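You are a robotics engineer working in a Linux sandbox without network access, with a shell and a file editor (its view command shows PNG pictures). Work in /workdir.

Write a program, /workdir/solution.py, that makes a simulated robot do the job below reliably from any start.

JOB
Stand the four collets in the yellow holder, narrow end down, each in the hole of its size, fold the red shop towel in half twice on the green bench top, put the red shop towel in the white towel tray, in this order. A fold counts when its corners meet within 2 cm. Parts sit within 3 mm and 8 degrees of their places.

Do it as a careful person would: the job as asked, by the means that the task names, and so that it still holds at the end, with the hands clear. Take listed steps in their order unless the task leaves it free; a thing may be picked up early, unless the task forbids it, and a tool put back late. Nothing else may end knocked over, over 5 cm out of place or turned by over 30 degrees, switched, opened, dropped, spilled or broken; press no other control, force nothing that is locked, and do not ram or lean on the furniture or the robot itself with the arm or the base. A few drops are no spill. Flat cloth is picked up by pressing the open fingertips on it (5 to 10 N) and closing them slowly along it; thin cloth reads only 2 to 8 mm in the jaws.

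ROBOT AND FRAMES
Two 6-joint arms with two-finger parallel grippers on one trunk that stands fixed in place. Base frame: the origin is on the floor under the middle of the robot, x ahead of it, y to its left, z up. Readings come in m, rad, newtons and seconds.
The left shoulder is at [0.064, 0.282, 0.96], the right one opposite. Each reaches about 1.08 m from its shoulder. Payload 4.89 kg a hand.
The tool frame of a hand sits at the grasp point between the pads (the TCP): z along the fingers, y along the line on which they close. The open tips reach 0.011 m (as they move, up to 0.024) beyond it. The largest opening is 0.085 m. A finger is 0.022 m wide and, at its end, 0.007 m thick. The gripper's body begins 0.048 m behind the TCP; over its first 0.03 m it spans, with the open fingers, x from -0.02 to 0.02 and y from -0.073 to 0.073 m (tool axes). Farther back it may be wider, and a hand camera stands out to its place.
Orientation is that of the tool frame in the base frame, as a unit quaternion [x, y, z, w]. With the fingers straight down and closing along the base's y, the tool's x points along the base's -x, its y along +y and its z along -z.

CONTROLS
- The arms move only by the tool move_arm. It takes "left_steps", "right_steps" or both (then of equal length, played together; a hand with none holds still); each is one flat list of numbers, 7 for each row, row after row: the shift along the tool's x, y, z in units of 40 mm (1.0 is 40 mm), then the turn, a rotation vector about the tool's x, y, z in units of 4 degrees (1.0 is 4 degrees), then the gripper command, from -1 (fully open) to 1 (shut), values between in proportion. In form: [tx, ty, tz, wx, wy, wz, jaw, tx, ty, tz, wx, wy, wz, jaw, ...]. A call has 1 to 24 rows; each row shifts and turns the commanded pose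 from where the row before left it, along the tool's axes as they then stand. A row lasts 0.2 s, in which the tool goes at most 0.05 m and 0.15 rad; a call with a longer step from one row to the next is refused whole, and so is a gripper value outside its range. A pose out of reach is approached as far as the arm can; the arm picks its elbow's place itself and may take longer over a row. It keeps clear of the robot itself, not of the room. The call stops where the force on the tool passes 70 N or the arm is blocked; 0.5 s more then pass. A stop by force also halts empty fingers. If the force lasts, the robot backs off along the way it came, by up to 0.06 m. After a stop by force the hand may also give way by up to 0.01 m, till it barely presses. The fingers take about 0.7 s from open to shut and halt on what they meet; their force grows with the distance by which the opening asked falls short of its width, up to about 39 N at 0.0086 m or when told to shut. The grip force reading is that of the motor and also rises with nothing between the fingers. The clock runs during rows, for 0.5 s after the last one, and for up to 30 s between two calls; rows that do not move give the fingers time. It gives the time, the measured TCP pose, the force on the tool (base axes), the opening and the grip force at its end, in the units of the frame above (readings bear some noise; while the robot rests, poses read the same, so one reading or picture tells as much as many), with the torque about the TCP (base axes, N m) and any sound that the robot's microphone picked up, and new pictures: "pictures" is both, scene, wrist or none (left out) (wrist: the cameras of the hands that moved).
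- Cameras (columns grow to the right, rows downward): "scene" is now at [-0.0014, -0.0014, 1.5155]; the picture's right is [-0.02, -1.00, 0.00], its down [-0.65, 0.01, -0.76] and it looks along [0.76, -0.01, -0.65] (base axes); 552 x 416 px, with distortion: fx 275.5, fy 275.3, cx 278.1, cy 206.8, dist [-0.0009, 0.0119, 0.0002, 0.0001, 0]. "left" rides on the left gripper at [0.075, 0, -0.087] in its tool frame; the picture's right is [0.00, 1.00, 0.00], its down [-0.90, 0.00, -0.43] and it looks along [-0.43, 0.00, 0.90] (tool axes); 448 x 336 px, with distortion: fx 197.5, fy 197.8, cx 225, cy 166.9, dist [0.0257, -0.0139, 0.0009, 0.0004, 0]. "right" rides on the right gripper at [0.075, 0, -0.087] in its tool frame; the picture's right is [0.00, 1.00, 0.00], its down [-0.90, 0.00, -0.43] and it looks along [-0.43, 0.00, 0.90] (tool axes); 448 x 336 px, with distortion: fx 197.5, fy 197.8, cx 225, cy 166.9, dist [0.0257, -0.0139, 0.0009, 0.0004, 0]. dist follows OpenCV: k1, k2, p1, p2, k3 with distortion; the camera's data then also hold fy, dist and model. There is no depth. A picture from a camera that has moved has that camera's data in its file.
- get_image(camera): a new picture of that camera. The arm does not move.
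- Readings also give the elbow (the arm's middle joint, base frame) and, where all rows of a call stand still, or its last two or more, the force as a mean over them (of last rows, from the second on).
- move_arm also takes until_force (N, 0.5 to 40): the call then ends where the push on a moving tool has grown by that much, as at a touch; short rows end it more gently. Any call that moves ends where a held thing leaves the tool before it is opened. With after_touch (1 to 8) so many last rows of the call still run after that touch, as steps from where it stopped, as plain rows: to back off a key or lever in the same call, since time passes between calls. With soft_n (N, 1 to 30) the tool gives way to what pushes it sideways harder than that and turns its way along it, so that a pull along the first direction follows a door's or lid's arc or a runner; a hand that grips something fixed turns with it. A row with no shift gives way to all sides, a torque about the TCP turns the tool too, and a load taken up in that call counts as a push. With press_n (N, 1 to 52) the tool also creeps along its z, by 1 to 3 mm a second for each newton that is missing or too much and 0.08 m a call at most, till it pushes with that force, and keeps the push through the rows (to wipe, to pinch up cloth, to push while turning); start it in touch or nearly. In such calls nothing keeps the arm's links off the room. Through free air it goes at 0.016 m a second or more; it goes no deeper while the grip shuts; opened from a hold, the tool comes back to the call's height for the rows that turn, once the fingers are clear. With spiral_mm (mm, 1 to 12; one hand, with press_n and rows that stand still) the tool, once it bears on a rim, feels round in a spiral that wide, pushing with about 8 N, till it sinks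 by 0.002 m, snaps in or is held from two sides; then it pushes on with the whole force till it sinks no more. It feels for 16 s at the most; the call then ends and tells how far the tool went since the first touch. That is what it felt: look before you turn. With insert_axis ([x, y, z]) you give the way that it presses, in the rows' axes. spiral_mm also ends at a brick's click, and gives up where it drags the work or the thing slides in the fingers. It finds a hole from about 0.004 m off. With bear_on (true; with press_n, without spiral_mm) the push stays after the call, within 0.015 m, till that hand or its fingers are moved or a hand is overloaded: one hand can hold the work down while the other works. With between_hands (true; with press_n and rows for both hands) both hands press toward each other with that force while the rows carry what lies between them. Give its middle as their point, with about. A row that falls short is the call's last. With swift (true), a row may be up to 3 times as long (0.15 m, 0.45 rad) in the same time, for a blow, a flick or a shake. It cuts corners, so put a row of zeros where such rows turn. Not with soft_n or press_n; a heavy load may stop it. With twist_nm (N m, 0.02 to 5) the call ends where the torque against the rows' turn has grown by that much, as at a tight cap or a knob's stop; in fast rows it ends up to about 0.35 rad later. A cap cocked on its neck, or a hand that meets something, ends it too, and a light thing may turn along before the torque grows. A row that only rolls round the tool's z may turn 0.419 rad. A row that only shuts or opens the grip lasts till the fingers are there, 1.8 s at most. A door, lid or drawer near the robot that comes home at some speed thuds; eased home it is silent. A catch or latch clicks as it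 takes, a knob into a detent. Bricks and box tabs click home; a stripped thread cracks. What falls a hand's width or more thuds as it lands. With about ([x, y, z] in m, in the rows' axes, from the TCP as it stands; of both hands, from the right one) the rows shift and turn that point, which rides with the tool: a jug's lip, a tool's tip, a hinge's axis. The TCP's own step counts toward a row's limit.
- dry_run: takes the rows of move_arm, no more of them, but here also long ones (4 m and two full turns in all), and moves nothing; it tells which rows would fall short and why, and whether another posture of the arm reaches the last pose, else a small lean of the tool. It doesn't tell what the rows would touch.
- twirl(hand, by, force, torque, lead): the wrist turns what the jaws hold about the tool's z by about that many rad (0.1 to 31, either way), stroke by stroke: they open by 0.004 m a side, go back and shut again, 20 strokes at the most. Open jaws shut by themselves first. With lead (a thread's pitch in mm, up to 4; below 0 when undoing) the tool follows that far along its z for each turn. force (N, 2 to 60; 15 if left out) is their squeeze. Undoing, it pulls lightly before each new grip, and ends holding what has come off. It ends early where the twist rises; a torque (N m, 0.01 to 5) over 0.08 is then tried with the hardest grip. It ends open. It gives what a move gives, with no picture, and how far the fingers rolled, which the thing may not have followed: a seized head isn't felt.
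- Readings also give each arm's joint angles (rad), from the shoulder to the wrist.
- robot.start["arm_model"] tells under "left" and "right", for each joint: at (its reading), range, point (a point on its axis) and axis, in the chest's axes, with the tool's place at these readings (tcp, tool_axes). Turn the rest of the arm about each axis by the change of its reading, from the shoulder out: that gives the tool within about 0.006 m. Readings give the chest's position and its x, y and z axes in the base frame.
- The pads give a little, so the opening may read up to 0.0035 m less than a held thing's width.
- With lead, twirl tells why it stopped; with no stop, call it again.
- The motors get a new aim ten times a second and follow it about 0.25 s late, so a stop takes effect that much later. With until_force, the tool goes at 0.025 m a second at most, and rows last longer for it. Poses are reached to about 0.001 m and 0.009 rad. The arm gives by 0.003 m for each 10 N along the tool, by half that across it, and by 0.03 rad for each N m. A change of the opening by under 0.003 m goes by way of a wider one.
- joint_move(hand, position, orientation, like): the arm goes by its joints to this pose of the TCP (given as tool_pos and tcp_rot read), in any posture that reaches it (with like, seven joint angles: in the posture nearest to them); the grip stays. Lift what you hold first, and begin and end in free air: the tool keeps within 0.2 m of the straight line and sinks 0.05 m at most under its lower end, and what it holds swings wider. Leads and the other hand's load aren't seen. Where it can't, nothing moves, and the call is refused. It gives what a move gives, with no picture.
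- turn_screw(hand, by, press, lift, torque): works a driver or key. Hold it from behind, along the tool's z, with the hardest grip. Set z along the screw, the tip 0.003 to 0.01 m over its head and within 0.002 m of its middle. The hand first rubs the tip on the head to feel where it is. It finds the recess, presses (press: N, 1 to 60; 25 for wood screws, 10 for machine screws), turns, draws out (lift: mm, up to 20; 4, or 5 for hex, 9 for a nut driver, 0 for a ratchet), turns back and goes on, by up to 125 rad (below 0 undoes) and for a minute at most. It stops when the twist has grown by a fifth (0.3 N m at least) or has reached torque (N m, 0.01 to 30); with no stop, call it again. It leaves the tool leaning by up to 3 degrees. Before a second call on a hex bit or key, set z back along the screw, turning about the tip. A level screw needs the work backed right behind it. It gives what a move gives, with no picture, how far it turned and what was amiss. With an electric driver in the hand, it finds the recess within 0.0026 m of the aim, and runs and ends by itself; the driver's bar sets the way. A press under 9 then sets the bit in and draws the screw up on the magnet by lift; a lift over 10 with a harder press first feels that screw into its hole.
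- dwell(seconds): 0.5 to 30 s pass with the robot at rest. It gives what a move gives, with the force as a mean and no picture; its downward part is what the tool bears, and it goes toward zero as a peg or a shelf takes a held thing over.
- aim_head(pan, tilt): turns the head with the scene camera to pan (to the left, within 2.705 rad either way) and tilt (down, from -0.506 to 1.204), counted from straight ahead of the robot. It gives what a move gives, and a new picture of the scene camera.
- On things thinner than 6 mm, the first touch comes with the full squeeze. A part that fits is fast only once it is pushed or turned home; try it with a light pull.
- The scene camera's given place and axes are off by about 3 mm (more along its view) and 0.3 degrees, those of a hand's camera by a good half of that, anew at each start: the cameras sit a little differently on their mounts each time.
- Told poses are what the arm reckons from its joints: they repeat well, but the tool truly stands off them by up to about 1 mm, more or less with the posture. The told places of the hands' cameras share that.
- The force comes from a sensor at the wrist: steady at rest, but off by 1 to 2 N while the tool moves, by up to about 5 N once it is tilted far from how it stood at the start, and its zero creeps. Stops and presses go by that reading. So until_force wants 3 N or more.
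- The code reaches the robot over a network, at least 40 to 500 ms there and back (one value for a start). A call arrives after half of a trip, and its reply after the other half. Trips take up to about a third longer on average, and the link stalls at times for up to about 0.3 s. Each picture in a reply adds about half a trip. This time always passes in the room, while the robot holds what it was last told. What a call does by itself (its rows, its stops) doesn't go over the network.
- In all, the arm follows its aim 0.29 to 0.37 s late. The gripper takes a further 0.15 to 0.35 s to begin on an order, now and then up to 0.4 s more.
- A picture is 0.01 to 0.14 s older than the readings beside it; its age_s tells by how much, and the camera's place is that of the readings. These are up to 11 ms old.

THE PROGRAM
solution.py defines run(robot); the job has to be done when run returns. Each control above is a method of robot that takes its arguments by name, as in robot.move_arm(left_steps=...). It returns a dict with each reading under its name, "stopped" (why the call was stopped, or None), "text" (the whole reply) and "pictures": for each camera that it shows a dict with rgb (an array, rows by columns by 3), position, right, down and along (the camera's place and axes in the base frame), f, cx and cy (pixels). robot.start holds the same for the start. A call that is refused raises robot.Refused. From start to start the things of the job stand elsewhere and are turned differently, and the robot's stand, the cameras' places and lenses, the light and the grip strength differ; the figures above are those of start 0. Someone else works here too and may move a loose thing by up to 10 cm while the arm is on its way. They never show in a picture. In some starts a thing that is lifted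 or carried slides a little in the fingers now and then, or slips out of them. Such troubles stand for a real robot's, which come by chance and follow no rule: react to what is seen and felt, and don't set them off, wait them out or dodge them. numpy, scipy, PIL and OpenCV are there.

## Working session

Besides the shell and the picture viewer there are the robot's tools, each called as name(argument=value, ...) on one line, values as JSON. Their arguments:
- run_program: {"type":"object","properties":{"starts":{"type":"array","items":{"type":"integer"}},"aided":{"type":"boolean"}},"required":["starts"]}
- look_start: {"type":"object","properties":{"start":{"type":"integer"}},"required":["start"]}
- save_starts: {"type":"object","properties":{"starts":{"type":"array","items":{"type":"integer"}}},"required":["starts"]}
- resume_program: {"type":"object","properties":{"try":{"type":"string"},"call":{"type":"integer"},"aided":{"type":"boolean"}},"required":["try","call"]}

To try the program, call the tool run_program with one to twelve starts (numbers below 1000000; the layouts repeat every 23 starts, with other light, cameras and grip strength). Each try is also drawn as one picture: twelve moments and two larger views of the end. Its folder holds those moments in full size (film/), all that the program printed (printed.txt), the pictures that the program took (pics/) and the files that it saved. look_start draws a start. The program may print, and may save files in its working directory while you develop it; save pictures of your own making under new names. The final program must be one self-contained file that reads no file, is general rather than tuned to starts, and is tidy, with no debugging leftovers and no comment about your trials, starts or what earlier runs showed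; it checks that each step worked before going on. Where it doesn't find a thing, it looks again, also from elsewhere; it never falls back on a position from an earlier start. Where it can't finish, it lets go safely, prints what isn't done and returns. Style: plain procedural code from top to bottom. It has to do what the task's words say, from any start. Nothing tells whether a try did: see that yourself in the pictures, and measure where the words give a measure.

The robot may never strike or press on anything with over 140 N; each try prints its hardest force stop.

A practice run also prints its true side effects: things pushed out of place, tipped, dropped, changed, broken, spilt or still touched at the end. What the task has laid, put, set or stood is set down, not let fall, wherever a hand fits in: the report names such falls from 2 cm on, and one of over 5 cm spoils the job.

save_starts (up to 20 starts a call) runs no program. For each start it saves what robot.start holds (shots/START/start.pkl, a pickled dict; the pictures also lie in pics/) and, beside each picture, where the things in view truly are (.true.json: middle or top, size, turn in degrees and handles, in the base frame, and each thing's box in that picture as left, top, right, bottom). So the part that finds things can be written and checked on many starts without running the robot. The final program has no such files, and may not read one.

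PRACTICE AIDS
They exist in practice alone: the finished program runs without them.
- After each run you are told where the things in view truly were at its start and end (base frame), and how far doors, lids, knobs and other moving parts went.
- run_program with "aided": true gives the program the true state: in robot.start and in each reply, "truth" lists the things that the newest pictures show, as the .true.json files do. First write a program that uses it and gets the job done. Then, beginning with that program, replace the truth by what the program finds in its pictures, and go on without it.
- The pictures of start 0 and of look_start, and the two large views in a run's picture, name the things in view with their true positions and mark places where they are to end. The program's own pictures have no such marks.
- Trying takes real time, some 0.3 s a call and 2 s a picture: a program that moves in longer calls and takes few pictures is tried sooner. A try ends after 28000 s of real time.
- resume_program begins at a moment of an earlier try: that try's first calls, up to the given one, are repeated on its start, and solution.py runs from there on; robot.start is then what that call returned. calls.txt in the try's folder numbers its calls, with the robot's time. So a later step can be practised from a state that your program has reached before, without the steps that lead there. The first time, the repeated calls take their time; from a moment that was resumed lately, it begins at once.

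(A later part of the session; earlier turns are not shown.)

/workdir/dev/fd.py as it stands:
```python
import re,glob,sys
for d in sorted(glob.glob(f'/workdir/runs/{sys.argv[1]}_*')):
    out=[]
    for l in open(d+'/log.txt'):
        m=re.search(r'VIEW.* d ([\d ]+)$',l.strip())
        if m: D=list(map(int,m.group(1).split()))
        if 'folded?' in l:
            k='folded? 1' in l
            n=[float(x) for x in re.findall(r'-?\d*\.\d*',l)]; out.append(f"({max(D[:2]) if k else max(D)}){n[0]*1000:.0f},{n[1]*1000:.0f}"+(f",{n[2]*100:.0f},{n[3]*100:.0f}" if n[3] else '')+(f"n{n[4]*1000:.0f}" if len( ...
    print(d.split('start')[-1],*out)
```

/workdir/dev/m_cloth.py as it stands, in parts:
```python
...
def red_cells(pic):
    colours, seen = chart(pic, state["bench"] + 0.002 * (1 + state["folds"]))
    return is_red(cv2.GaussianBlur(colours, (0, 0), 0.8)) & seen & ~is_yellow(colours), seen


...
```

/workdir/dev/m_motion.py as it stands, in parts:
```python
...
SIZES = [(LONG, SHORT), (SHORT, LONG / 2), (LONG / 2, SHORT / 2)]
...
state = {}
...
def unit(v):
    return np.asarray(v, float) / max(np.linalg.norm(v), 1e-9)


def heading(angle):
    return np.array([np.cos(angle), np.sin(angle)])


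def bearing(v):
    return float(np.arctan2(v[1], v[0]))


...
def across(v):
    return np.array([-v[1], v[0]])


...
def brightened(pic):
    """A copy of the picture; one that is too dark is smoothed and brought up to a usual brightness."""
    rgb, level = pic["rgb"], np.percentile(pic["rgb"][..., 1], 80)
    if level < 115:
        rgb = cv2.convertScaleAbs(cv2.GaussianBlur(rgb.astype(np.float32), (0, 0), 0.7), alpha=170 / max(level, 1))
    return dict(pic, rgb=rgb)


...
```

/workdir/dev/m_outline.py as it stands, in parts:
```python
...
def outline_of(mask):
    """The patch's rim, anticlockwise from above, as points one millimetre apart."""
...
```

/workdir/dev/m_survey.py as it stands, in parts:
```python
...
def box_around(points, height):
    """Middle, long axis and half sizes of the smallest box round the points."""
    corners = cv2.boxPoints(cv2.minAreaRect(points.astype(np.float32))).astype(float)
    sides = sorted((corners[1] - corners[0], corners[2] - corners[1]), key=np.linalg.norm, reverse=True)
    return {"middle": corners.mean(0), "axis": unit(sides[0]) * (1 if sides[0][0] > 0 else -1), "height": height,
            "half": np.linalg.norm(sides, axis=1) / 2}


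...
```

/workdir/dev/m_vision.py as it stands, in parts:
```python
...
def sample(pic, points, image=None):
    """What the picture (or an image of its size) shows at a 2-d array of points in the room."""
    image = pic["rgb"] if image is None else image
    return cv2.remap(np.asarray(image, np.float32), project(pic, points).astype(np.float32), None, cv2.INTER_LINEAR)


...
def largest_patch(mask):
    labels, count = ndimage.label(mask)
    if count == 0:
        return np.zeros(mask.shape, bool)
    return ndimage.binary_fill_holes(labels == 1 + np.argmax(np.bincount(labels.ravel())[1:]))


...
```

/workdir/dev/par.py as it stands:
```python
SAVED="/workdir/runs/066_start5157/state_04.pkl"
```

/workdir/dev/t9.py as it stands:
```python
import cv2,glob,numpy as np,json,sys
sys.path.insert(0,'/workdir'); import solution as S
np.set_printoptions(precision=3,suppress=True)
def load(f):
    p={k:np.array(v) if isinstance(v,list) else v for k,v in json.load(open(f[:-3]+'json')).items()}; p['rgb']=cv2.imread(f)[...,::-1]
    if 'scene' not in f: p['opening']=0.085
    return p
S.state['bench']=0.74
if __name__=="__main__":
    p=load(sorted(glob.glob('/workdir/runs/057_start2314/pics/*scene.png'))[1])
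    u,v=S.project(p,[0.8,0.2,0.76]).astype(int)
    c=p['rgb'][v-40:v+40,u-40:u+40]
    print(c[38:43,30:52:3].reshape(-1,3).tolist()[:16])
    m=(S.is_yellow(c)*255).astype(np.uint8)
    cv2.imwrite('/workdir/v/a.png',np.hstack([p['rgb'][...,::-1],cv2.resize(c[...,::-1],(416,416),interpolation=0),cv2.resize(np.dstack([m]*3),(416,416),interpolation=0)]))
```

```bash
cd /workdir; for r in 049 054 066; do python3 dev/fd.py $r; done; cat dev/m_vision.py | sed -n 1,140p
```

```text
38 (8)5,9,96,3 (10)6,6 (9)2,9 (11)18,5,94,3 (12)17,4 (11)14,3 (13)15,5,96,2
46 (8)6,8,97,2 (8)5,8 (9)5,7 (8)11,2,97,2 (8)10,2 (8)9,4 (10)17,7,96,2
47 (5)5,5,97,4 (4)4,4 (4)5,4 (10)11,4,97,2 (10)11,4 (8)10,4 (10)14,3,96,3
48 (12)4,10,97,2 (12)5,9 (12)3,10 (12)10,2,97,4 (12)11,2 (13)10,4 (15)17,4,95,2
49 (8)4,9,97,3 (7)3,9 (8)4,8 (9)14,4,94,3 (9)12,3 (7)13,3 (9)13,4,98,2
50 (11)3,8,97,7 (12)5,8 (11)2,9 (13)10,2,97,4 (13)9,2 (13)15,1 (12)17,4,97,2
51 (13)6,7,97,5 (12)8,8 (13)3,10 (13)13,-0,96,8 (13)13,1 (13)9,3 (12)27,9,89,2 (10)7,7,97,4 (10)9,7 (11)1,7 (14)12,1,96,6 (12)11,3 (13)7,5 (15)21,4,94,2 (11)5,11,96,9 (11)6,9 (11)7,10
52 (4)4,8,98,2 (4)6,9 (4)5,7 (11)11,5,97,2 (11)10,3 (10)11,6 (11)14,7,97,2
53 (5)0,7,98,2 (5)2,4 (5)4,6 (8)13,5,97,2 (8)13,4 (8)12,3 (9)14,3,97,2
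54 (7)5,8,97,3 (7)4,9 (7)4,9 (6)11,3,98,2 (6)11,3 (7)12,4 (9)18,5,96,2
55 (6)2,7,97,2 (6)1,6 (6)3,3 (11)15,4,97,2 (11)13,6 (11)13,6 (14)20,4,95,2
56 (3)4,9,98,2 (4)5,8 (4)5,8 (7)11,4,98,2 (6)11,4 (7)10,5 (10)15,4,97,2
51 (13)6,7,96,2n4 (12)6,8n6 (13)4,8n3 (10)17,5,94,3n3 (10)16,5n3 (11)9,6n4 (14)14,5,96,3n3
55 (5)3,8,96,5n4 (6)2,5n3 (5)5,3n3 (14)15,5,97,2n3 (13)14,7n4 (12)11,6n4 (11)15,3,97,2n3
57 (8)5,5,97,2n3 (8)3,6n3 (8)1,9n3 (8)14,1,96,2n3 (7)16,1n3 (7)9,4n3 (12)13,4,97,2n4
58 (7)6,8,96,6n4 (8)5,9n5 (7)5,8n3 (15)11,5,97,3n3 (14)10,3n2 (13)11,4n3 (8)16,7,97,2n3
59 (11)2,7,98,3n4 (9)4,6n4 (9)5,5n4 (10)11,0,98,5n2 (9)12,1n3 (9)12,1n3 (16)14,5,98,2n2
60 (6)-1,6,98,3n3 (6)0,4n3 (6)3,3n4 (11)11,4,97,3n3 (11)12,4n2 (11)10,4n4 (8)12,2,96,2n3
61 (10)8,9,96,5n6 (10)9,8n4 (10)2,10n6 (14)15,2,96,6n6 (14)14,3n4 (15)10,5n6 (15)15,5,95,2n4
62 (11)4,8,98,3n3 (11)8,9n4 (12)2,13n9 (13)12,2,95,7n3 (13)11,2n2 (12)10,1n2 (13)14,4,97,2n3
63 (5)2,8,98,3n3 (4)4,6n3 (5)6,4n4 (9)13,4,97,2n4 (9)10,5n3 (8)10,4n3 (9)13,4,97,2n4
64 (10)7,8,96,2n4 (9)7,8n4 (9)5,8n4 (9)15,5,94,4n3 (10)15,2n2 (12)13,4n3 (12)13,6,98,2n3
65 (6)4,6,97,2n6 (6)5,7n5 (5)4,4n3 (8)11,3,97,2n3 (7)11,2n2 (7)9,4n4 (9)13,6,97,2n3
66 (9)7,6,96,2n4 (9)5,6n2 (9)2,7n4 (8)13,3,95,3n3 (8)14,2n2 (9)10,3n3 (10)11,4,97,2n3
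2314 (4)2,9,98,2n3 (4)3,7n3 (5)3,7n4 (12)10,5,98,2n2 (12)11,2n2 (11)10,6n3 (11)15,6,97,2n3
5003 (3)6,8,98,6n4 (3)5,9n3 (2)5,8n4 (11)11,5,97,5n3 (11)10,4n3 (10)12,6n3 (7)15,7,95,2n3
5010 (8)3,5,97,5n3 (8)1,8n4 (7)2,6n3 (13)12,2,97,4n3 (14)11,3n2 (10)8,4n4 (9)12,6,96,2n3
5012 (11)6,7,97,2n4 (10)7,8n6 (11)5,8n4 (11)14,4,96,8n3 (10)13,5n3 (11)7,5n3 (13)12,5,97,2n3
5016 (7)5,10,96,2n4 (7)5,9n4 (7)4,7n5 (6)13,2,95,2n4 (7)12,1n4 (7)10,3n4 (11)14,1,97,2n3
5017 (6)0,4,98,2n3 (6)3,2n3 (6)-0,4n4 (5)10,-0,98,1n2 (6)11,1n3 (5)7,2n4 (9)10,1,97,1n3
5021 (6)6,8,97,8n4 (7)5,6n3 (6)5,6n3 (6)14,4,97,8n3 (6)13,4n2 (6)13,3n4 (10)15,6,97,7n3
5050 (17)7,9,96,7n6 (16)10,6n6 (17)6,5n4 (31)21,1,92,29n4 (7)4,6,97,5n3 (7)5,5n2 (8)1,5n3 (11)12,1,97,4n3 (11)13,2n2 (11)10,3n4 (13)10,-1,97,1n3
5068 (5)3,6,97,2n3 (5)2,7n4 (5)1,6n4 (7)10,2,96,2n3 (7)10,3n2 (7)7,3n4 (10)10,3,97,2n3
5114 (5)3,7,98,3n3 (5)5,8n3 (4)4,7n4 (6)10,2,98,3n3 (7)11,2n2 (7)9,3n3 (10)15,6,96,2n3
5124 (24)1,12,97,17n4 (34)2,20,96,6n4 (263)5,21,91,12n17 (4)4,7,98,2n4 (3)7,7n3 (4)4,8n3 (11)9,5,99,4n2 (12)8,2n2 (11)9,3n3 (6)9,7,97,2n2
5157 (12)7,9,96,2n4 (13)6,9n3 (15)9,10n4 (16)15,1,95,8n3 (18)13,2n3 (17)12,4n3 (19)18,3,96,2n4

# ---------------------------------------------------------------- pictures

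def project(pic, points):
    rel = np.asarray(points, float) - pic["position"]
    depth = np.maximum(rel @ pic["along"], 1e-3)
    x, y = rel @ pic["right"] / depth, rel @ pic["down"] / depth
    k1, k2, p1, p2, k3 = pic["dist"]
    r2 = np.minimum(x * x + y * y, 2.6)
    gain = 1 + r2 * (k1 + r2 * (k2 + r2 * k3))
    u = x * gain + 2 * p1 * x * y + p2 * (r2 + 2 * x * x)
    v = y * gain + p1 * (r2 + 2 * y * y) + 2 * p2 * x * y
    pixels = np.stack([pic["cx"] + pic["f"] * u, pic["cy"] + pic["fy"] * v], -1)
    return np.where((x * x + y * y < 9)[..., None], pixels, -1000.0)


def rays(pic, pixels):
    lens = np.array([[pic["f"], 0, pic["cx"]], [0, pic["fy"], pic["cy"]], [0, 0, 1]])
    flat = cv2.undistortPoints(np.asarray(pixels, float).reshape(-1, 1, 2), lens, np.asarray(pic["dist"], float))
    return flat[:, 0] @ np.array([pic["right"], pic["down"]]) + pic["along"]


def on_plane(pic, pixels, z):
    ways = rays(pic, pixels)
    return (pic["position"] + ways * ((z - pic["position"][2]) / np.minimum(ways[:, 2:], -1e-3)))[:, :2]


def sample(pic, points, image=None):
    """What the picture (or an image of its size) shows at a 2-d array of points in the room."""
    image = pic["rgb"] if image is None else image
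    return cv2.remap(np.asarray(image, np.float32), project(pic, points).astype(np.float32), None, cv2.INTER_LINEAR)


def past_fingers(pic):
    """The pixels that the fingers leave free in the picture of a hand's camera; all pixels in the head's."""
    free = np.ones(pic["rgb"].shape[:2], np.uint8)
    if "opening" in pic:
        outline = FINGER_SHUT + (FINGER_OPEN - FINGER_SHUT) * pic["opening"] / OPEN
        for side in (1, -1):
            cv2.fillPoly(free, [(outline * [side, 1] * pic["f"] + [pic["cx"], pic["cy"]]).astype(np.int32)], 0)
    return free


def chart_points(z):
    rows, cols = np.mgrid[:CHART_SHAPE[0], :CHART_SHAPE[1]]
    return np.dstack([CHART_CORNER[0] - rows * CELL, CHART_CORNER[1] - cols * CELL, np.full(rows.shape, z)])


def cells_near(xy, radius):
    return np.linalg.norm(chart_points(0)[..., :2] - xy, axis=2) < radius


def to_cells(xy):
    return ((CHART_CORNER - np.asarray(xy)[..., :2]) / CELL)[..., ::-1]


def from_cells(cells):
    return CHART_CORNER - np.asarray(cells, float)[..., ::-1] * CELL


def chart(pic, z):
    """The picture as seen from straight above on the level z, and where it shows that level."""
    pixels = project(pic, chart_points(z)).astype(np.float32)
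    both = cv2.remap(np.dstack([pic["rgb"], past_fingers(pic)]).astype(np.float32), pixels, None, cv2.INTER_LINEAR)
    return both[..., :3], both[..., 3] > 0.99


def shares(rgb):
    rgb = np.asarray(rgb, np.float32)
    return np.moveaxis(rgb / (rgb.sum(-1, keepdims=True) + 20), -1, 0)


def is_red(rgb):
    r, g, b = shares(rgb)
    return (r - g > 0.065) & (g - b < 0.04 + 0.3 * (r - g))


def is_yellow(rgb):
    r, g, b = shares(rgb)
    return (b < 0.72 * g) & (r > 0.88 * g) & (r < 1.4 * g) & (g > 0.3)


def is_green(rgb):
    r, g, b = shares(rgb)
    return (g - r > 0.025) & (g - b > 0.01) & (2 * g - r - b > 0.09)


def bare_cells(pic, z):
    """Where a hand's camera sees the bench through the level z; the fingers mirror its green, but darkly."""
    colours, seen = chart(pic, z)
    green = is_green(pic["rgb"])
    plain = np.percentile(pic["rgb"][green][:, 1], 80) if green.any() else 255
    return is_green(colours) & seen & (colours[..., 1] > 0.6 * plain)


def disc(radius):
    size = 2 * int(round(radius / CELL)) + 1
    return cv2.getStructuringElement(cv2.MORPH_ELLIPSE, (size, size))


def largest_patch(mask):
    labels, count = ndimage.label(mask)
    if count == 0:
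        return np.zeros(mask.shape, bool)
    return ndimage.binary_fill_holes(labels == 1 + np.argmax(np.bincount(labels.ravel())[1:]))


def cells_of(mask):
    return from_cells(np.argwhere(mask)[:, ::-1])
```

```bash
cd /workdir; cat runs/066_start5157/pics/$(ls runs/066_start5157/pics | grep json | tail -1); echo; ls runs/066_start5157/pics | grep -v png | tail -30 | tr '\n' ' '; tail -5 runs/066_start5157/calls.txt; grep -c get_image runs/066_start5157/calls.txt; ls runs/066_start5157/pics/*.png | wc -l;  grep -v "bore\|grip\|down \[" runs/066_start5157/log.txt | tail -42 | cut -c1-200; cat full.sh ex.sh dev/e25.py dev/e26.py
```

```text
{"position": [0.7985, 0.3249, 0.9731], "right": [1.0, 0.0038, 0.0049], "down": [0.0014, -0.9021, 0.4317], "along": [0.0061, -0.4317, -0.9021], "f": 197.5, "cx": 225.0, "cy": 166.9, "fy": 197.8, "dist": [0.0257, -0.0139, 0.0009, 0.0004, 0], "model": "radial", "age_s": 0.032}
254_left.json 255_right.json 257_left.json 258_right.json 261_left.json 262_right.json 265_left.json 266_right.json 268_left.json 269_right.json 271_left.json 272_right.json 280_left.json 281_right.json 283_left.json 284_right.json 291_left.json 292_right.json 294_left.json 295_right.json 310_right.json 315_left.json 316_right.json 318_right.json 324_right.json 327_right.json 331_right.json 335_right.json 338_right.json 341_left.json 297 544.6 s move_arm
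298 544.6 s get_image
299 546.4 s move_arm
300 547.6 s move_arm
301 550.3 s move_arm
95
99
322  tip [0.622 0.14 ] [[0.622 0.143] 0.0]
322  tip [ 0.625 -0.15 ] [[ 0.624 -0.153] 0.0]
324  forces [-1.   0.   1.2] [ 0.4 -0.3 -0.8]
324    T down 649,-150,27 646,132,29 624,144,1 626,-151,1 d 35 38 282 295 296 285
328    T free 638,-150,4 632,139,3 624,144,1 626,-151,1 d 12 10 289 295 294 290
331 VIEW 05 call 175 area 0.51 [300. 210.] 638,-150,4 632,139,3 624,144,1 626,-151,1 d 12 10 289 295 294 290
331  folded? 1 [0.007 0.009] 0.9616 0.0207 0.0045
344 slide [[0.011 0.005 0.    0.    0.    0.8  ] [0.134 0.005 0.    0.    0.    0.8  ]] [0.0015 0.0017]
348 VIEW 06 call 186 area 0.51 [299. 210.] 840,-164,4 632,39,3 622,36,1 832,-174,1 d 13 11 291 297 296 292
348  folded? 1 [0.006 0.009] 0.9644 0.0 0.0032
361 slide [[-0.06  -0.     0.     0.     0.     0.789] [ 0.061 -0.     0.     0.     0.     0.789]] [0.0020 0.0019]
365 VIEW 07 call 197 area 0.52 [302. 211.] 944,-85,5 655,-87,3 650,-96,1 946,-99,1 d 15 10 289 296 294 291
365  folded? 1 [0.009 0.01 ] 0.9522 0.0 0.0045
378 slide [[-0.065 -0.006  0.    -0.002 -0.    -0.016] [-0.067 -0.006  0.     0.002  0.    -0.016]] [0.0030 0.0034]
391    T jaws 879,-95,5 587,-91,6 583,-100,5 881,-108,1 d 14 10 292 298 296 295
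398  tip [0.825 0.103] [[0.847 0.09 ] 6.0]
398  tip [ 0.825 -0.096] [[ 0.831 -0.113] 1.0]
398    T target 832,-96,5 709,-91,131 708,-100,138 834,-110,1 d 15 11 176 186 182 181
402  tip [0.847 0.088] [[0.84  0.096] 0.8]
402  tip [ 0.831 -0.111] [[ 0.833 -0.114] 0.7]
404  forces [-0.5 -0.2  0.6] [-0.4 -0.3  0.1]
404    T down 841,-95,6 813,-102,39 814,-111,46 843,-109,1 d 15 11 44 54 51 49
408    T free 841,-96,3 838,-103,3 839,-112,4 843,-109,1 d 13 9 8 6 16 8
410 VIEW 08 call 231 area 0.26 [216. 147.] 841,-96,3 838,-103,3 839,-112,4 843,-109,1 d 13 9 8 6 16 8
410  folded? 2 [0.015 0.001] 0.9491 0.0800 0.003
424 slide [[ 0.033  0.013  0.    -0.117 -0.    -0.8  ] [-0.053  0.013  0.     0.117  0.    -0.8  ]] [0.0050 0.0052]
427 VIEW 09 call 242 area 0.26 [214. 149.] 750,-110,3 742,-114,3 736,-121,4 742,-121,1 d 14 9 9 7 18 7
427  folded? 2 [0.013 0.002] 0.9509 0.0 0.0032
440 slide [[ 0.042  0.001  0.    -0.119  0.    -0.817] [-0.047  0.001  0.     0.119  0.    -0.817]] [0.0088 0.0063]
444 VIEW 10 call 253 area 0.25 [213. 150.] 670,-69,3 662,-66,3 653,-67,4 656,-72,1 d 14 9 9 7 17 9
444  folded? 2 [0.012 0.004] 0.9404 0.0 0.003
456 slide [[-0.032  0.001  0.    -0.088 -0.    -0.596] [-0.096  0.001  0.     0.088  0.    -0.596]] [0.0085 0.0058]
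479    T jaws 582,-8,16 578,-1,19 570,5,24 574,1,19 d 12 11 9 8 19 4
494 follow [0.    0.003] 6.9388e-18 4080.0
498    T hang 890,-269,303 886,-263,309 882,-258,318 884,-264,314 d 13 11 9 7 20 5
512  forces [ 2.1 -0.8 -0.3]
512    T down 703,-397,36 696,-393,40 688,-391,49 692,-395,43 d 13 12 9 8 21 5
516    T half 692,-406,7 685,-402,7 673,-401,7 677,-412,5 d 16 12 8 12 20 13
523    T free 692,-406,7 685,-402,7 674,-401,7 677,-412,5 d 16 11 8 12 19 13
536 VIEW 11 call 295 area 0.27 [219. 150.] 692,-406,7 685,-402,7 674,-401,7 677,-412,5 d 16 11 8 12 19 13
536  folded? 2 [0.018 0.003] 0.9551 0.0188 0.0045
545 DONE
echo "VARIANTS=$1" > /workdir/dev/par.py; sh /workdir/mk.sh par.py m_run.py e21.py
# ex.sh exp.py 'python lines'
echo "$2" > /workdir/dev/par.py; sh /workdir/mk.sh par.py $1
def run(robot):
    begin(robot, SAVED)
    state["collets"]={k:v for k,v in state["collets"].items() if k in("tiny","small")}
    state["collets"]["large"]=(np.array([0.909,0.329,0.764]),UP)
    seat_collets(["medium","large"])
    note("DONE")
_stow=line_up_folded
def line_up_folded(view):
    if state["folds"]>=UPTO: raise Stuck("enough")
    return _stow(view)
def run(robot):
    import glob
    begin(robot); t=state["reading"]["time"]; f=min(SAVED,key=lambda k:abs(SAVED[k]-t))
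    begin(robot,"/workdir/runs/"+f); state["laid"]=LAID
    try: fold_and_stow_towel(); note("DONE")
    except Stuck as e: note("STUCK",e)
```

```bash
cd /workdir/dev; cat > t20.py <<'E'
import re,glob,pickle,numpy as np
out=[]
for d in sorted(glob.glob('/workdir/runs/0[3-7]*_start*')):
    if not glob.glob(d+'/log.txt') or int(d.split('/')[-1][:3])<38: continue
    pics=sorted(glob.glob(d+'/pics/*.png'),key=lambda f:int(f.split('/')[-1].split('_')[0]))[3:]
    calls=[l.split() for l in open(d+'/calls.txt')]
    pc=[(i,c) for i,c in enumerate(calls) if c[-1] in('get_image','aim_head')]
    if len(pc)!=len(pics): continue
    byc={i:f for (i,c),f in zip(pc,pics)}
    L=open(d+'/log.txt').read().split('\n')
    for k,l in enumerate(L):
        m=re.match(r'(\d+) +T free (.*) d ',l)
        if not m: continue
        t=int(m.group(1)); C=np.array([[float(x) for x in c.split(',')] for c in m.group(2).split()])/1000+[0,0,.74]
        i=min((i for i,c in enumerate(calls[:-1]) if c[-1]=='move_arm' and calls[i+1][-1]=='get_image'),key=lambda i:abs(float(calls[i][1])-t))
        fs=[byc[j] for j in (i+1,i+2) if j in byc]
        nxt=[byc[j] for j in sorted(byc) if j>i+len(fs)][:2]
        f=next((x for x in L[k:k+4] if 'folded?' in x),None)
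        if f is None: continue
        stage=3 if len(fs)==1 else int(f.split('folded? ')[1][0])
        out.append(dict(run=d.split('/')[-1],stage=stage,pics=fs,over=nxt,C=C))
pickle.dump(out,open('free.pkl','wb'))
print([sum(o['stage']==s for o in out) for s in (1,2,3)])
for s in (1,2,3):
    g=[]
    for o in out:
        if o['stage']==s:
            D=np.linalg.norm(o['C'][:,None]-o['C'],axis=2)*1000
            g.append(int(max(D[0,3],D[1,2]) if s==1 else D.max()))
    print(s,sorted(g))
E
python3 t20.py
cat > t21.py <<'E'
from t9 import *
import pickle
D=pickle.load(open('free.pkl','rb'))
st=int(sys.argv[1]); items=[]
for o in D:
    if o['stage']!=st: continue
    for f in o['pics']:
        p=load(f); C=o['C']
        near=np.argsort(np.linalg.norm(C[:,:2]-p['position'][:2],axis=1))[:2 if st==1 else 4]
        if np.linalg.norm(C[near[0],:2]-p['position'][:2])>0.13: continue
        c=C[near]; items.append((np.linalg.norm(c[:,None]-c,axis=2).max(),f,c))
items=[i for i in sorted(items,key=lambda i:-i[0]) if i[0]<0.035]
items=items[:20]+items[20::max(1,len(items)//8)][:8]
T=[]
for g,f,c in items:
    p=load(f); m=c.mean(0); k=(np.arange(240)-120)*0.0005
    P=np.dstack([m[0]-k[:,None]+0*k,m[1]-k[None]+0*k[:,None],np.full((240,240),m[2])])
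    im=np.ascontiguousarray(S.sample(p,P).astype(np.uint8)[...,::-1])
    for x in c: cv2.circle(im,(int(120-(x[1]-m[1])/.0005),int(120-(x[0]-m[0])/.0005)),2,(255,0,0),-1)
    cv2.putText(im,"%.0f %s"%(g*1000,f.split('/')[3]),(2,12),0,0.45,(255,255,255),1); T.append(im)
T+=[T[0]*0]*(-len(T)%7)
cv2.imwrite('/workdir/v/a.png',np.vstack([np.hstack(T[i:i+7]) for i in range(0,len(T),7)]))
E
python3 t21.py 1; cp ../v/a.png ../v/b.png; python3 t21.py 3
```

```text
[99, 113, 70]
1 [3, 3, 3, 3, 3, 3, 3, 4, 4, 4, 4, 4, 4, 4, 4, 5, 5, 5, 5, 5, 5, 5, 5, 5, 5, 5, 6, 6, 6, 6, 6, 6, 6, 6, 6, 6, 6, 7, 7, 7, 7, 7, 7, 7, 8, 8, 8, 8, 8, 8, 8, 8, 8, 9, 9, 9, 9, 9, 9, 9, 9, 9, 9, 10, 10, 10, 10, 10, 10, 11, 11, 11, 11, 11, 11, 11, 11, 11, 12, 12, 12, 12, 13, 13, 13, 14, 14, 14, 16, 16, 17, 18, 19, 19, 24, 27, 33, 71, 263]
2 [5, 5, 5, 6, 6, 7, 7, 7, 7, 7, 8, 8, 8, 8, 8, 8, 8, 8, 8, 9, 9, 9, 9, 9, 9, 9, 9, 9, 9, 9, 10, 10, 10, 10, 10, 10, 10, 10, 10, 10, 10, 10, 10, 10, 10, 10, 11, 11, 11, 11, 11, 11, 11, 11, 11, 11, 11, 11, 11, 11, 12, 12, 12, 12, 12, 12, 12, 12, 12, 12, 13, 13, 13, 13, 13, 13, 13, 14, 14, 14, 14, 14, 15, 15, 15, 15, 15, 15, 15, 16, 16, 16, 17, 17, 18, 18, 19, 19, 19, 20, 21, 21, 21, 24, 24, 25, 25, 26, 31, 31, 150, 188, 269]
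3 [6, 6, 7, 7, 8, 8, 8, 8, 8, 8, 8, 8, 8, 8, 9, 9, 9, 9, 9, 9, 10, 10, 10, 10, 10, 10, 10, 10, 10, 10, 10, 11, 11, 11, 11, 11, 11, 11, 11, 12, 12, 12, 12, 12, 13, 13, 13, 13, 13, 13, 14, 14, 14, 14, 14, 14, 16, 16, 18, 19, 19, 20, 20, 21, 21, 23, 23, 25, 27, 43]
```

View /workdir/v/b.png

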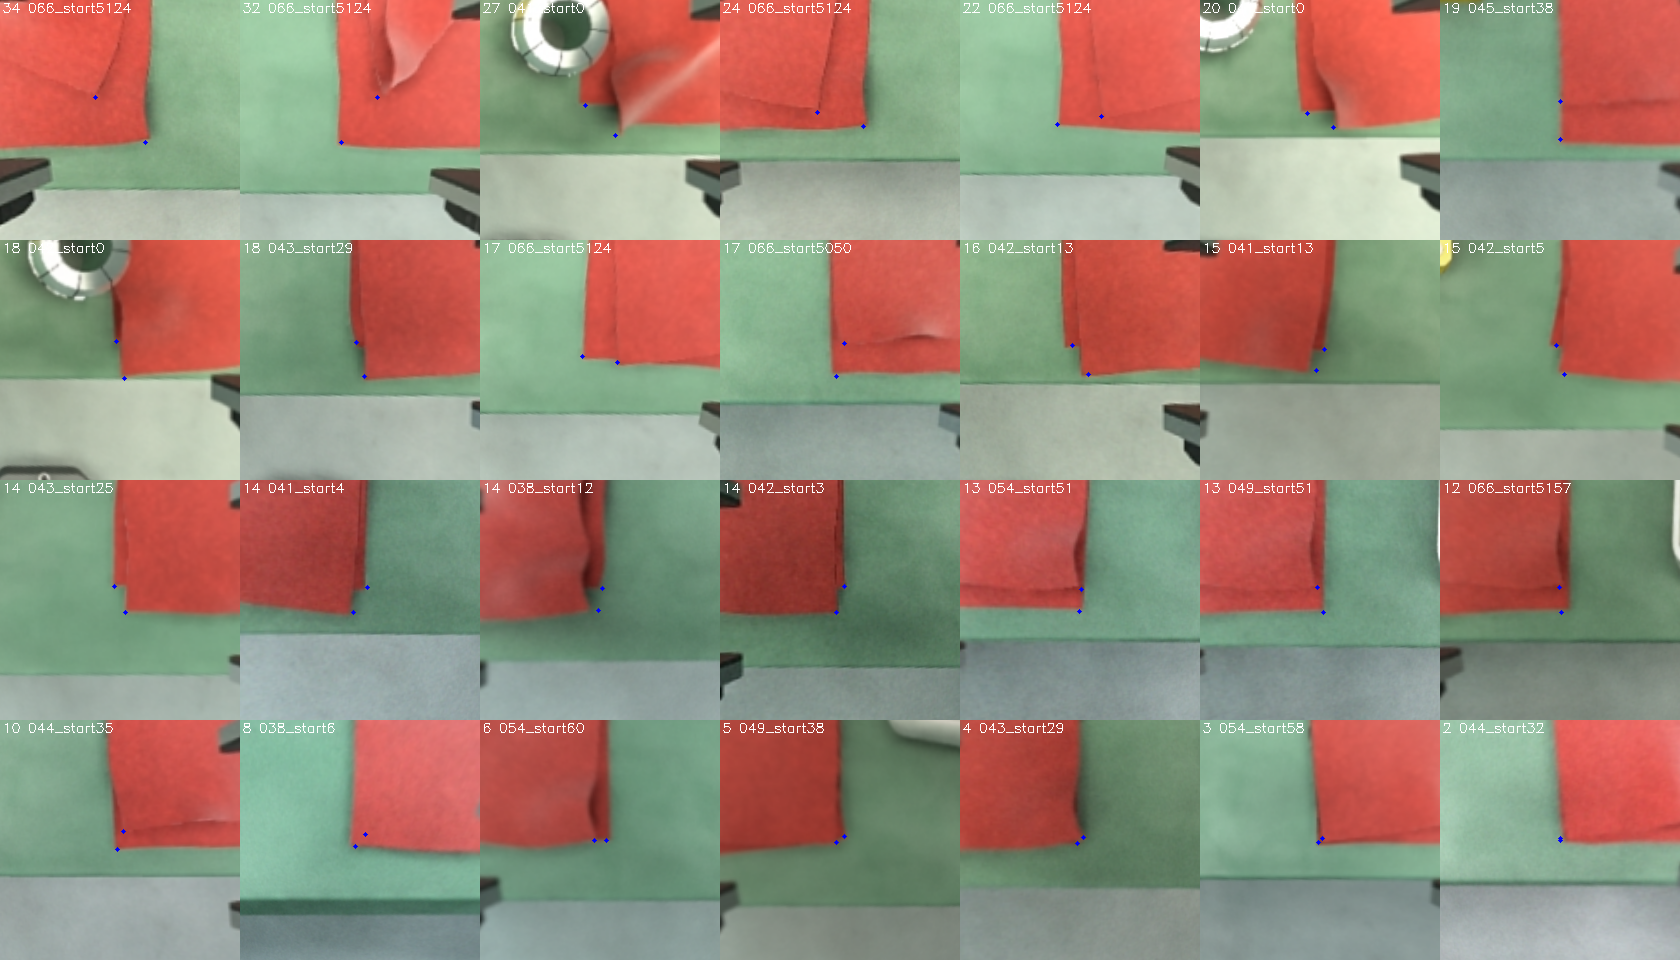

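View /workdir/v/a.png

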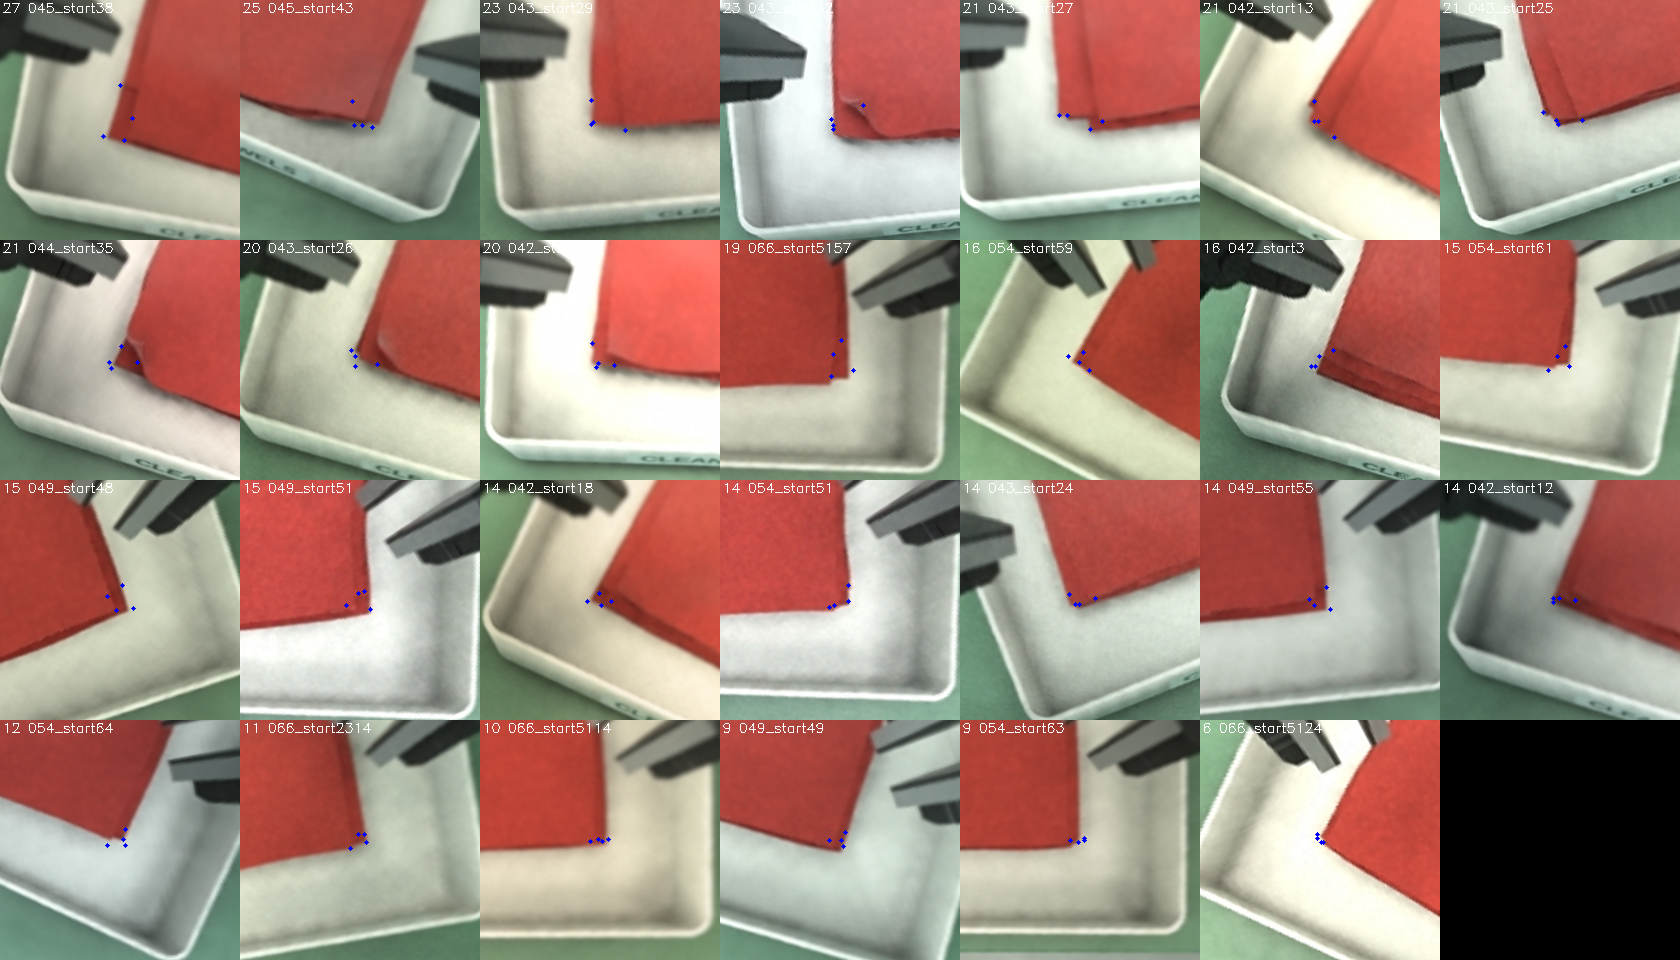

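```bash
cd /workdir/dev; cat > t22.py <<'E'
from t9 import *
import pickle
from scipy import ndimage
D=pickle.load(open('free.pkl','rb'))
def prof(pic,tip,inward,along,z):
    depths,runs=np.arange(-0.03,0.03,0.0005),np.arange(0.012,0.04,0.0007)
    out=[]
    for slant in np.arange(-0.2,0.21,0.05):
        xy=tip+(depths[:,None,None]+slant*(runs[:,None]-0.015))*inward+runs[:,None]*along
        light=np.log(S.sample(pic,np.dstack([xy,np.full(xy.shape[:2],z)]))[...,0]+10)
        fine=ndimage.gaussian_filter1d(light,5,0)-ndimage.gaussian_filter1d(light,1.5,0)
        out.append(np.median(fine,1))
    return depths,np.max(out,0)
R=[]
for o in D:
    if o['stage']>2: continue
    for f in o['pics']:
        p=S.brightened(load(f)); C=o['C']; side=1 if 'left' in f else -1; st=o['stage']
        near=np.argsort(np.linalg.norm(C[:,:2]-p['position'][:2],axis=1))[:2 if st==1 else 4]
        c=C[near]
        if np.linalg.norm(c[0,:2]-p['position'][:2])>0.13: continue
        g=np.linalg.norm(c[:,None]-c,axis=2).max()
        if g>0.036: continue
        c=c[np.argsort(c[:,2])]; u=np.array([1 if st==1 else -1,0]); v=np.array([0,-side])
        tip=c[0,:2] if st==1 else (c[:2,:2]@u).min()*u+(c[:2,:2]@v).min()*v
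        tip=tip-0.002*(u+v)
        R.append((st,g,(c[-1,:2]-tip)@u,(c[-1,:2]-tip)@v,prof(p,tip,u,v,.743),prof(p,tip,v,u,.743),f))
pickle.dump(R,open('prof.pkl','wb'))
for th in (0.005,0.007,0.009,0.012):
  for st in (1,2):
    e=np.array([[ (d[r>th].max() if (r>th).any() else 0)-t for (d,r),t in zip(x[4:6],x[2:4])] for x in R if x[0]==st])*1000
    print(th,st,len(e),np.median(e,0),(abs(e-np.median(e,0))>4).sum(0),(e>6).sum(0),(e<-6).sum(0))
E
python3 t22.py
```

```text
0.005 1 195 [16.5  7. ] [152 146] [130 101] [3 0]
0.005 2 110 [17.75  5.75] [86 77] [80 55] [0 1]
0.007 1 195 [2. 2.] [68 54] [48 36] [4 2]
0.007 2 110 [2. 3.] [49 43] [37 26] [1 1]
0.009 1 195 [1.  1.5] [42 47] [15 22] [8 3]
0.009 2 110 [1.  2.5] [32 35] [22 20] [1 1]
0.012 1 195 [0.5 1. ] [38 48] [ 5 16] [11  4]
0.012 2 110 [1.  2.5] [28 34] [16 16] [2 1]
```

```bash
cd /workdir/dev; cat > t23.py <<'E'
import pickle,numpy as np,cv2
R=pickle.load(open('prof.pkl','rb'))
cols=[]
for st in (1,2):
  for k in (0,1):
    X=sorted([x for x in R if x[0]==st],key=lambda x:x[2+k])
    im=np.zeros((200*4,250,3),np.uint8)
    for i,x in enumerate(X):
        d,r=x[4+k]; im[4*i:4*i+4,:240]=np.repeat(np.clip(r/0.025*255,0,255),2)[None,:,None]
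        j=int((x[2+k]+0.03)/0.00025); im[4*i+1:4*i+3,j:j+2]=(0,0,255)
    cols.append(im)
cv2.imwrite('../v/a.png',np.hstack(cols))
E
python3 t23.py
```

```text
(no output)
```

View /workdir/v/a.png

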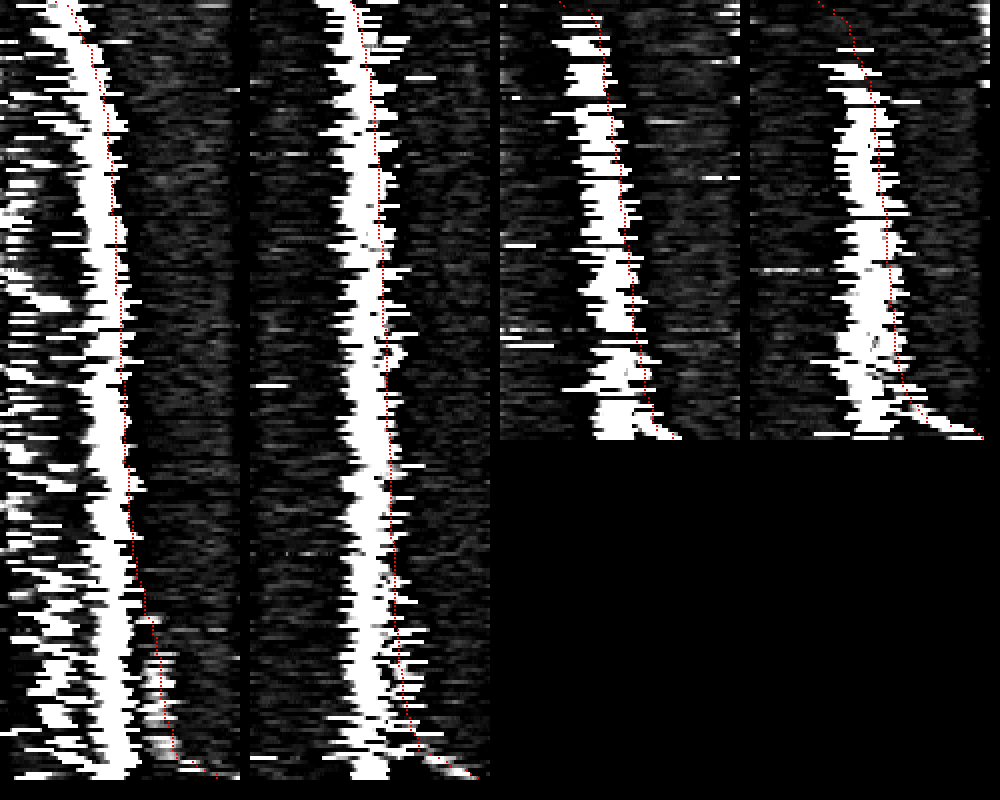

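```bash
cd /workdir/dev; cat > t24.py <<'E'
from t9 import *
import pickle
from scipy import ndimage
D=pickle.load(open('free.pkl','rb'))
def edge(pic,tip,inward,along,z,a,b,piv,th,pc):
    depths,runs=np.arange(-0.03,0.032,0.0005),np.arange(a,b,0.0007)
    out=[]
    for slant in np.arange(-0.2,0.21,0.05):
        xy=tip+(depths[:,None,None]+slant*(runs[:,None]-piv))*inward+runs[:,None]*along
        light=np.log(S.sample(pic,np.dstack([xy,np.full(xy.shape[:2],z)]))[...,0]+10)
        fine=ndimage.gaussian_filter1d(light,5,0)-ndimage.gaussian_filter1d(light,1.5,0)
        out.append(np.percentile(fine,pc,1))
    r=np.max(out,0); pk=(r>th)&(r==ndimage.maximum_filter1d(r,7))&(depths<0.028)
    return depths[pk].max() if pk.any() else 0
X=[]
for o in D:
    if o['stage']>2 or (o['stage']==2 and o['run']<'043'): continue
    for f in o['pics']:
        p=S.brightened(load(f)); C=o['C']; side=1 if 'left' in f else -1; st=o['stage']
        near=np.argsort(np.linalg.norm(C[:,:2]-p['position'][:2],axis=1))[:2 if st==1 else 4]
        c=C[near]
        if np.linalg.norm(c[0,:2]-p['position'][:2])>0.13: continue
        g=np.linalg.norm(c[:,None]-c,axis=2).max()
        if g>0.036: continue
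        c=c[np.argsort(c[:,2])]; u=np.array([1 if st==1 else -1,0]); v=np.array([0,-side])
        tip=c[0,:2] if st==1 else (c[:2,:2]@u).min()*u+(c[:2,:2]@v).min()*v
        X.append((st,g,p,tip,u,v,np.array([(c[-1,:2]-tip)@u,(c[-1,:2]-tip)@v])))
for par in [(0.012,0.04,0.015,0.011,50),(0.005,0.04,0.01,0.011,50),(0.005,0.03,0.01,0.012,50),(0.005,0.05,0.01,0.009,50),(0.005,0.05,0.02,0.009,50),(0.01,0.05,0.0,0.006,35)]:
  print(par)
  for st in (1,2):
    Y=[x for x in X if x[0]==st]
    m=np.array([[edge(p,tip,u,v,.741+.002*st,*par),edge(p,tip,v,u,.741+.002*st,*par)] for _,g,p,tip,u,v,t in Y])*1000
    e=m-1000*np.array([x[6] for x in Y]); b=np.median(e,0); est=np.linalg.norm(m-b,axis=1); g=np.array([x[1] for x in Y])*1000
    lim=14 if st==1 else 17
    print(' ',st,len(e),b,(abs(e-b)>4).sum(0),'flagged',sorted(g[est>lim].round().astype(int).tolist()),'missed',[(int(a),int(c)) for a,c in zip(g,est) if a>lim+.5 and c<=lim])
E
python3 t24.py
```

```text
(0.012, 0.04, 0.015, 0.011, 50)
  1 195 [-3.  -2.5] [30 66] flagged [6, 11, 12, 12, 13, 14, 16, 17, 17, 18, 19, 22, 24, 27, 32, 34] missed [(19, 12), (14, 12), (14, 13), (17, 2)]
  2 66 [-3.5 -2. ] [ 9 17] flagged [6] missed [(19, 11), (19, 6), (25, 13), (26, 10), (31, 12)]
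(0.005, 0.04, 0.01, 0.011, 50)
  1 195 [-2.5 -2. ] [32 60] flagged [6, 8, 11, 11, 11, 12, 12, 13, 14, 16, 17, 17, 18, 19, 22, 24, 27, 34] missed [(19, 13), (14, 13), (14, 13), (17, 4), (31, 1)]
  2 66 [-3.25 -2.5 ] [ 9 10] flagged [6] missed [(19, 12), (19, 6), (25, 14), (26, 10), (31, 11)]
(0.005, 0.03, 0.01, 0.012, 50)
  1 195 [-2.5 -2.5] [31 56] flagged [6, 6, 11, 11, 12, 12, 12, 14, 14, 15, 16, 17, 17, 18, 19, 22, 24, 27, 34] missed [(19, 13), (14, 13), (17, 3), (31, 1)]
  2 66 [-3.  -2.5] [ 9 14] flagged [6] missed [(19, 12), (19, 5), (25, 13), (26, 9), (31, 11)]
(0.005, 0.05, 0.01, 0.009, 50)
  1 195 [-2.5 -2. ] [32 61] flagged [6, 6, 11, 11, 12, 12, 13, 13, 14, 16, 17, 17, 18, 19, 22, 24, 27, 32, 34] missed [(19, 12), (14, 13), (14, 13), (17, 6)]
  2 66 [-3. -2.] [10 17] flagged [6] missed [(19, 11), (19, 6), (25, 14), (26, 10), (31, 11)]
(0.005, 0.05, 0.02, 0.009, 50)
  1 195 [-3.  -2.5] [39 61] flagged [6, 6, 11, 11, 12, 12, 12, 13, 13, 14, 15, 16, 17, 17, 18, 19, 22, 24, 27, 32, 34] missed [(19, 10), (14, 10), (17, 1)]
  2 66 [-3.5 -2. ] [ 8 20] flagged [6] missed [(19, 11), (19, 6), (25, 13), (26, 10), (31, 13)]
(0.01, 0.05, 0.0, 0.006, 35)
  1 195 [-2.5 -1.5] [34 74] flagged [5, 6, 6, 6, 6, 8, 10, 10, 11, 11, 11, 12, 13, 13, 14, 16, 17, 17, 18, 19, 22, 24, 27, 32, 34] missed [(19, 10), (14, 13), (14, 13), (17, 4)]
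  2 66 [-3. -2.] [10 22] flagged [6] missed [(19, 11), (19, 6), (25, 14), (26, 10), (31, 10)]
```

```bash
cd /workdir/dev; python3 - <<'E'
import re
s=open('t20.py').read()
s=s.replace("out.append(dict(run","""tips=[]
        for x in [x for x in L[max(0,k-5):k] if ' tip ' in x][-2:]:
            n=[float(y) for y in re.findall(r'-?\\d*\\.\\d*',x)]; c=np.array(n[2:]).reshape(-1,3)
            tips.append(c[np.argmin(c[:,2]),:2] if len(c) else np.array(n[:2]))
        out.append(dict(tips=tips,run""")
open('t20.py','w').write(s)
E
python3 t20.py | head -1
cat > t25.py <<'E'
from t9 import *
import pickle
from scipy import ndimage
exec(open('t24.py').read().split('X=[]')[0])
R={1:[],2:[]}
for o in D:
    if o['stage']>2 or o['run']<'043' or len(o['tips'])<2: continue
    st=o['stage']; C=o['C']; line=S.unit(o['tips'][0]-o['tips'][1])
    for f,tip,side in zip(o['pics'],o['tips'],(1,-1)):
        p=S.brightened(load(f)); u=-S.across(line)*(1 if st==1 else -1); v=-side*line
        near=np.argsort(np.linalg.norm(C[:,:2]-tip,axis=1))[:2 if st==1 else 4]; c=C[near]
        g=np.linalg.norm(c[:,None]-c,axis=2).max(); c=c[np.argsort(c[:,2])]
        par=(0.008,0.045,0.012,0.01,50)
        R[st].append([g,edge(p,tip,u,v,.741+.002*st,*par),edge(p,tip,v,u,.741+.002*st,*par),(c[-1]-c[0])[:2]@u,(c[-1]-c[0])[:2]@v])
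for st in R:
    A=np.array(R[st])*1000; e=A[:,1:3]-A[:,3:]; b=np.median(e,0) if st==1 else b; est=np.linalg.norm(A[:,1:3]-b,axis=1)
    print(st,len(A),b,np.median(abs(e-b),0),'true mean',np.median(A[:,3:],0)); print(sorted([(int(a),int(c)) for a,c in zip(A[:,0],est) if a>12.5+5*(st-1) or c>12]))
print('chamfer')
def cham(fs,folds,near):
    S.state.update(folds=folds)
    (a,sa),(b,sb)=[S.red_cells(S.brightened(load(f))) for f in fs]
    rim=S.outline_of(S.largest_patch((a|~sa)&(b|~sb)&(a|b))); box=S.box_around(rim,0); out=[]
    for k in range(4):
        an=S.bearing(box['axis'])+np.pi/4+k*np.pi/2
        t=[rim[np.argmax(rim@S.heading(an+d))] for d in (-0.45,0.45)]
        out.append((np.linalg.norm(t[0]-near),np.linalg.norm(t[0]-t[1])))
    return int(1000*min(out)[1]),int(1000*max(o[1] for o in out)),(1000*(2*box['half']-S.SIZES[folds])).round().astype(int).tolist()
for st in (2,3):
    r=[(int(1000*np.linalg.norm(o['C'][:,None]-o['C'],axis=2).max()),*cham(o['over'],2,o['C'].mean(0)[:2])[:2]) for o in D if o['stage']==st and o['run']>'042']
    print(st,len(r),sorted(x for x in r if x[0]>17 or x[2]>9))
P='/workdir/runs/075_start46010/pics/'
print(cham([P+'385_right.png',P+'388_right.png'],2,[0.7,-0.53]),cham([P+'324_left.png',P+'325_right.png'],2,[0.85,-0.2]),cham([P+'273_left.png',P+'274_right.png'],1,[0.6,-0.3]))
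E
python3 t25.py
```

```text
[99, 113, 70]
1 142 [-2.252 -2.042] [1.748 2.974] true mean [-0.041  2.356]
[(5, 28), (6, 25), (9, 13), (11, 12), (11, 13), (11, 31), (12, 12), (12, 15), (12, 15), (12, 16), (14, 2), (16, 22), (17, 17), (17, 17), (19, 10), (22, 19), (24, 26), (31, 24), (33, 25), (66, 2), (71, 19), (263, 4)]
2 134 [-2.252 -2.042] [2.48  3.492] true mean [-1.042  0.002]
[(6, 26), (8, 14), (8, 16), (9, 12), (10, 12), (10, 29), (11, 12), (11, 12), (11, 13), (11, 15), (11, 16), (12, 18), (12, 23), (12, 29), (14, 12), (14, 22), (14, 25), (16, 27), (19, 3), (19, 6), (19, 9), (19, 12), (25, 6), (25, 10), (26, 5), (26, 16), (31, 7), (31, 12), (150, 11), (150, 23)]
chamfer
2 73 [(6, 10, 10), (7, 5, 13), (8, 5, 10), (8, 5, 16), (8, 11, 11), (9, 4, 19), (9, 7, 11), (9, 10, 14), (10, 5, 14), (10, 7, 17), (10, 8, 15), (10, 13, 13), (11, 5, 10), (11, 5, 13), (11, 5, 13), (11, 5, 18), (11, 11, 11), (12, 5, 14), (12, 7, 20), (12, 11, 11), (14, 4, 15), (14, 5, 12), (14, 6, 25), (15, 4, 13), (16, 9, 27), (17, 3, 15), (19, 4, 13), (19, 11, 16), (21, 5, 18), (25, 10, 18), (26, 10, 13), (31, 7, 15), (31, 19, 25), (150, 2, 5)]
3 70 [(8, 1, 11), (8, 4, 20), (8, 11, 11), (8, 12, 12), (10, 5, 16), (10, 5, 28), (10, 6, 16), (10, 8, 34), (10, 9, 10), (10, 10, 10), (10, 12, 12), (11, 2, 11), (11, 2, 12), (11, 6, 10), (11, 10, 10), (12, 0, 36), (12, 10, 10), (12, 14, 14), (13, 3, 19), (13, 5, 24), (14, 0, 24), (14, 4, 36), (14, 12, 34), (14, 13, 13), (16, 14, 14), (18, 7, 7), (19, 2, 3), (19, 8, 10), (20, 10, 10), (20, 17, 17), (21, 14, 14), (21, 19, 19), (23, 2, 9), (23, 4, 4), (25, 12, 12), (27, 4, 4), (43, 5, 31)]
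(25, 25, [13, 5]) (22, 22, [12, 6]) (23, 23, [9, 7])
```

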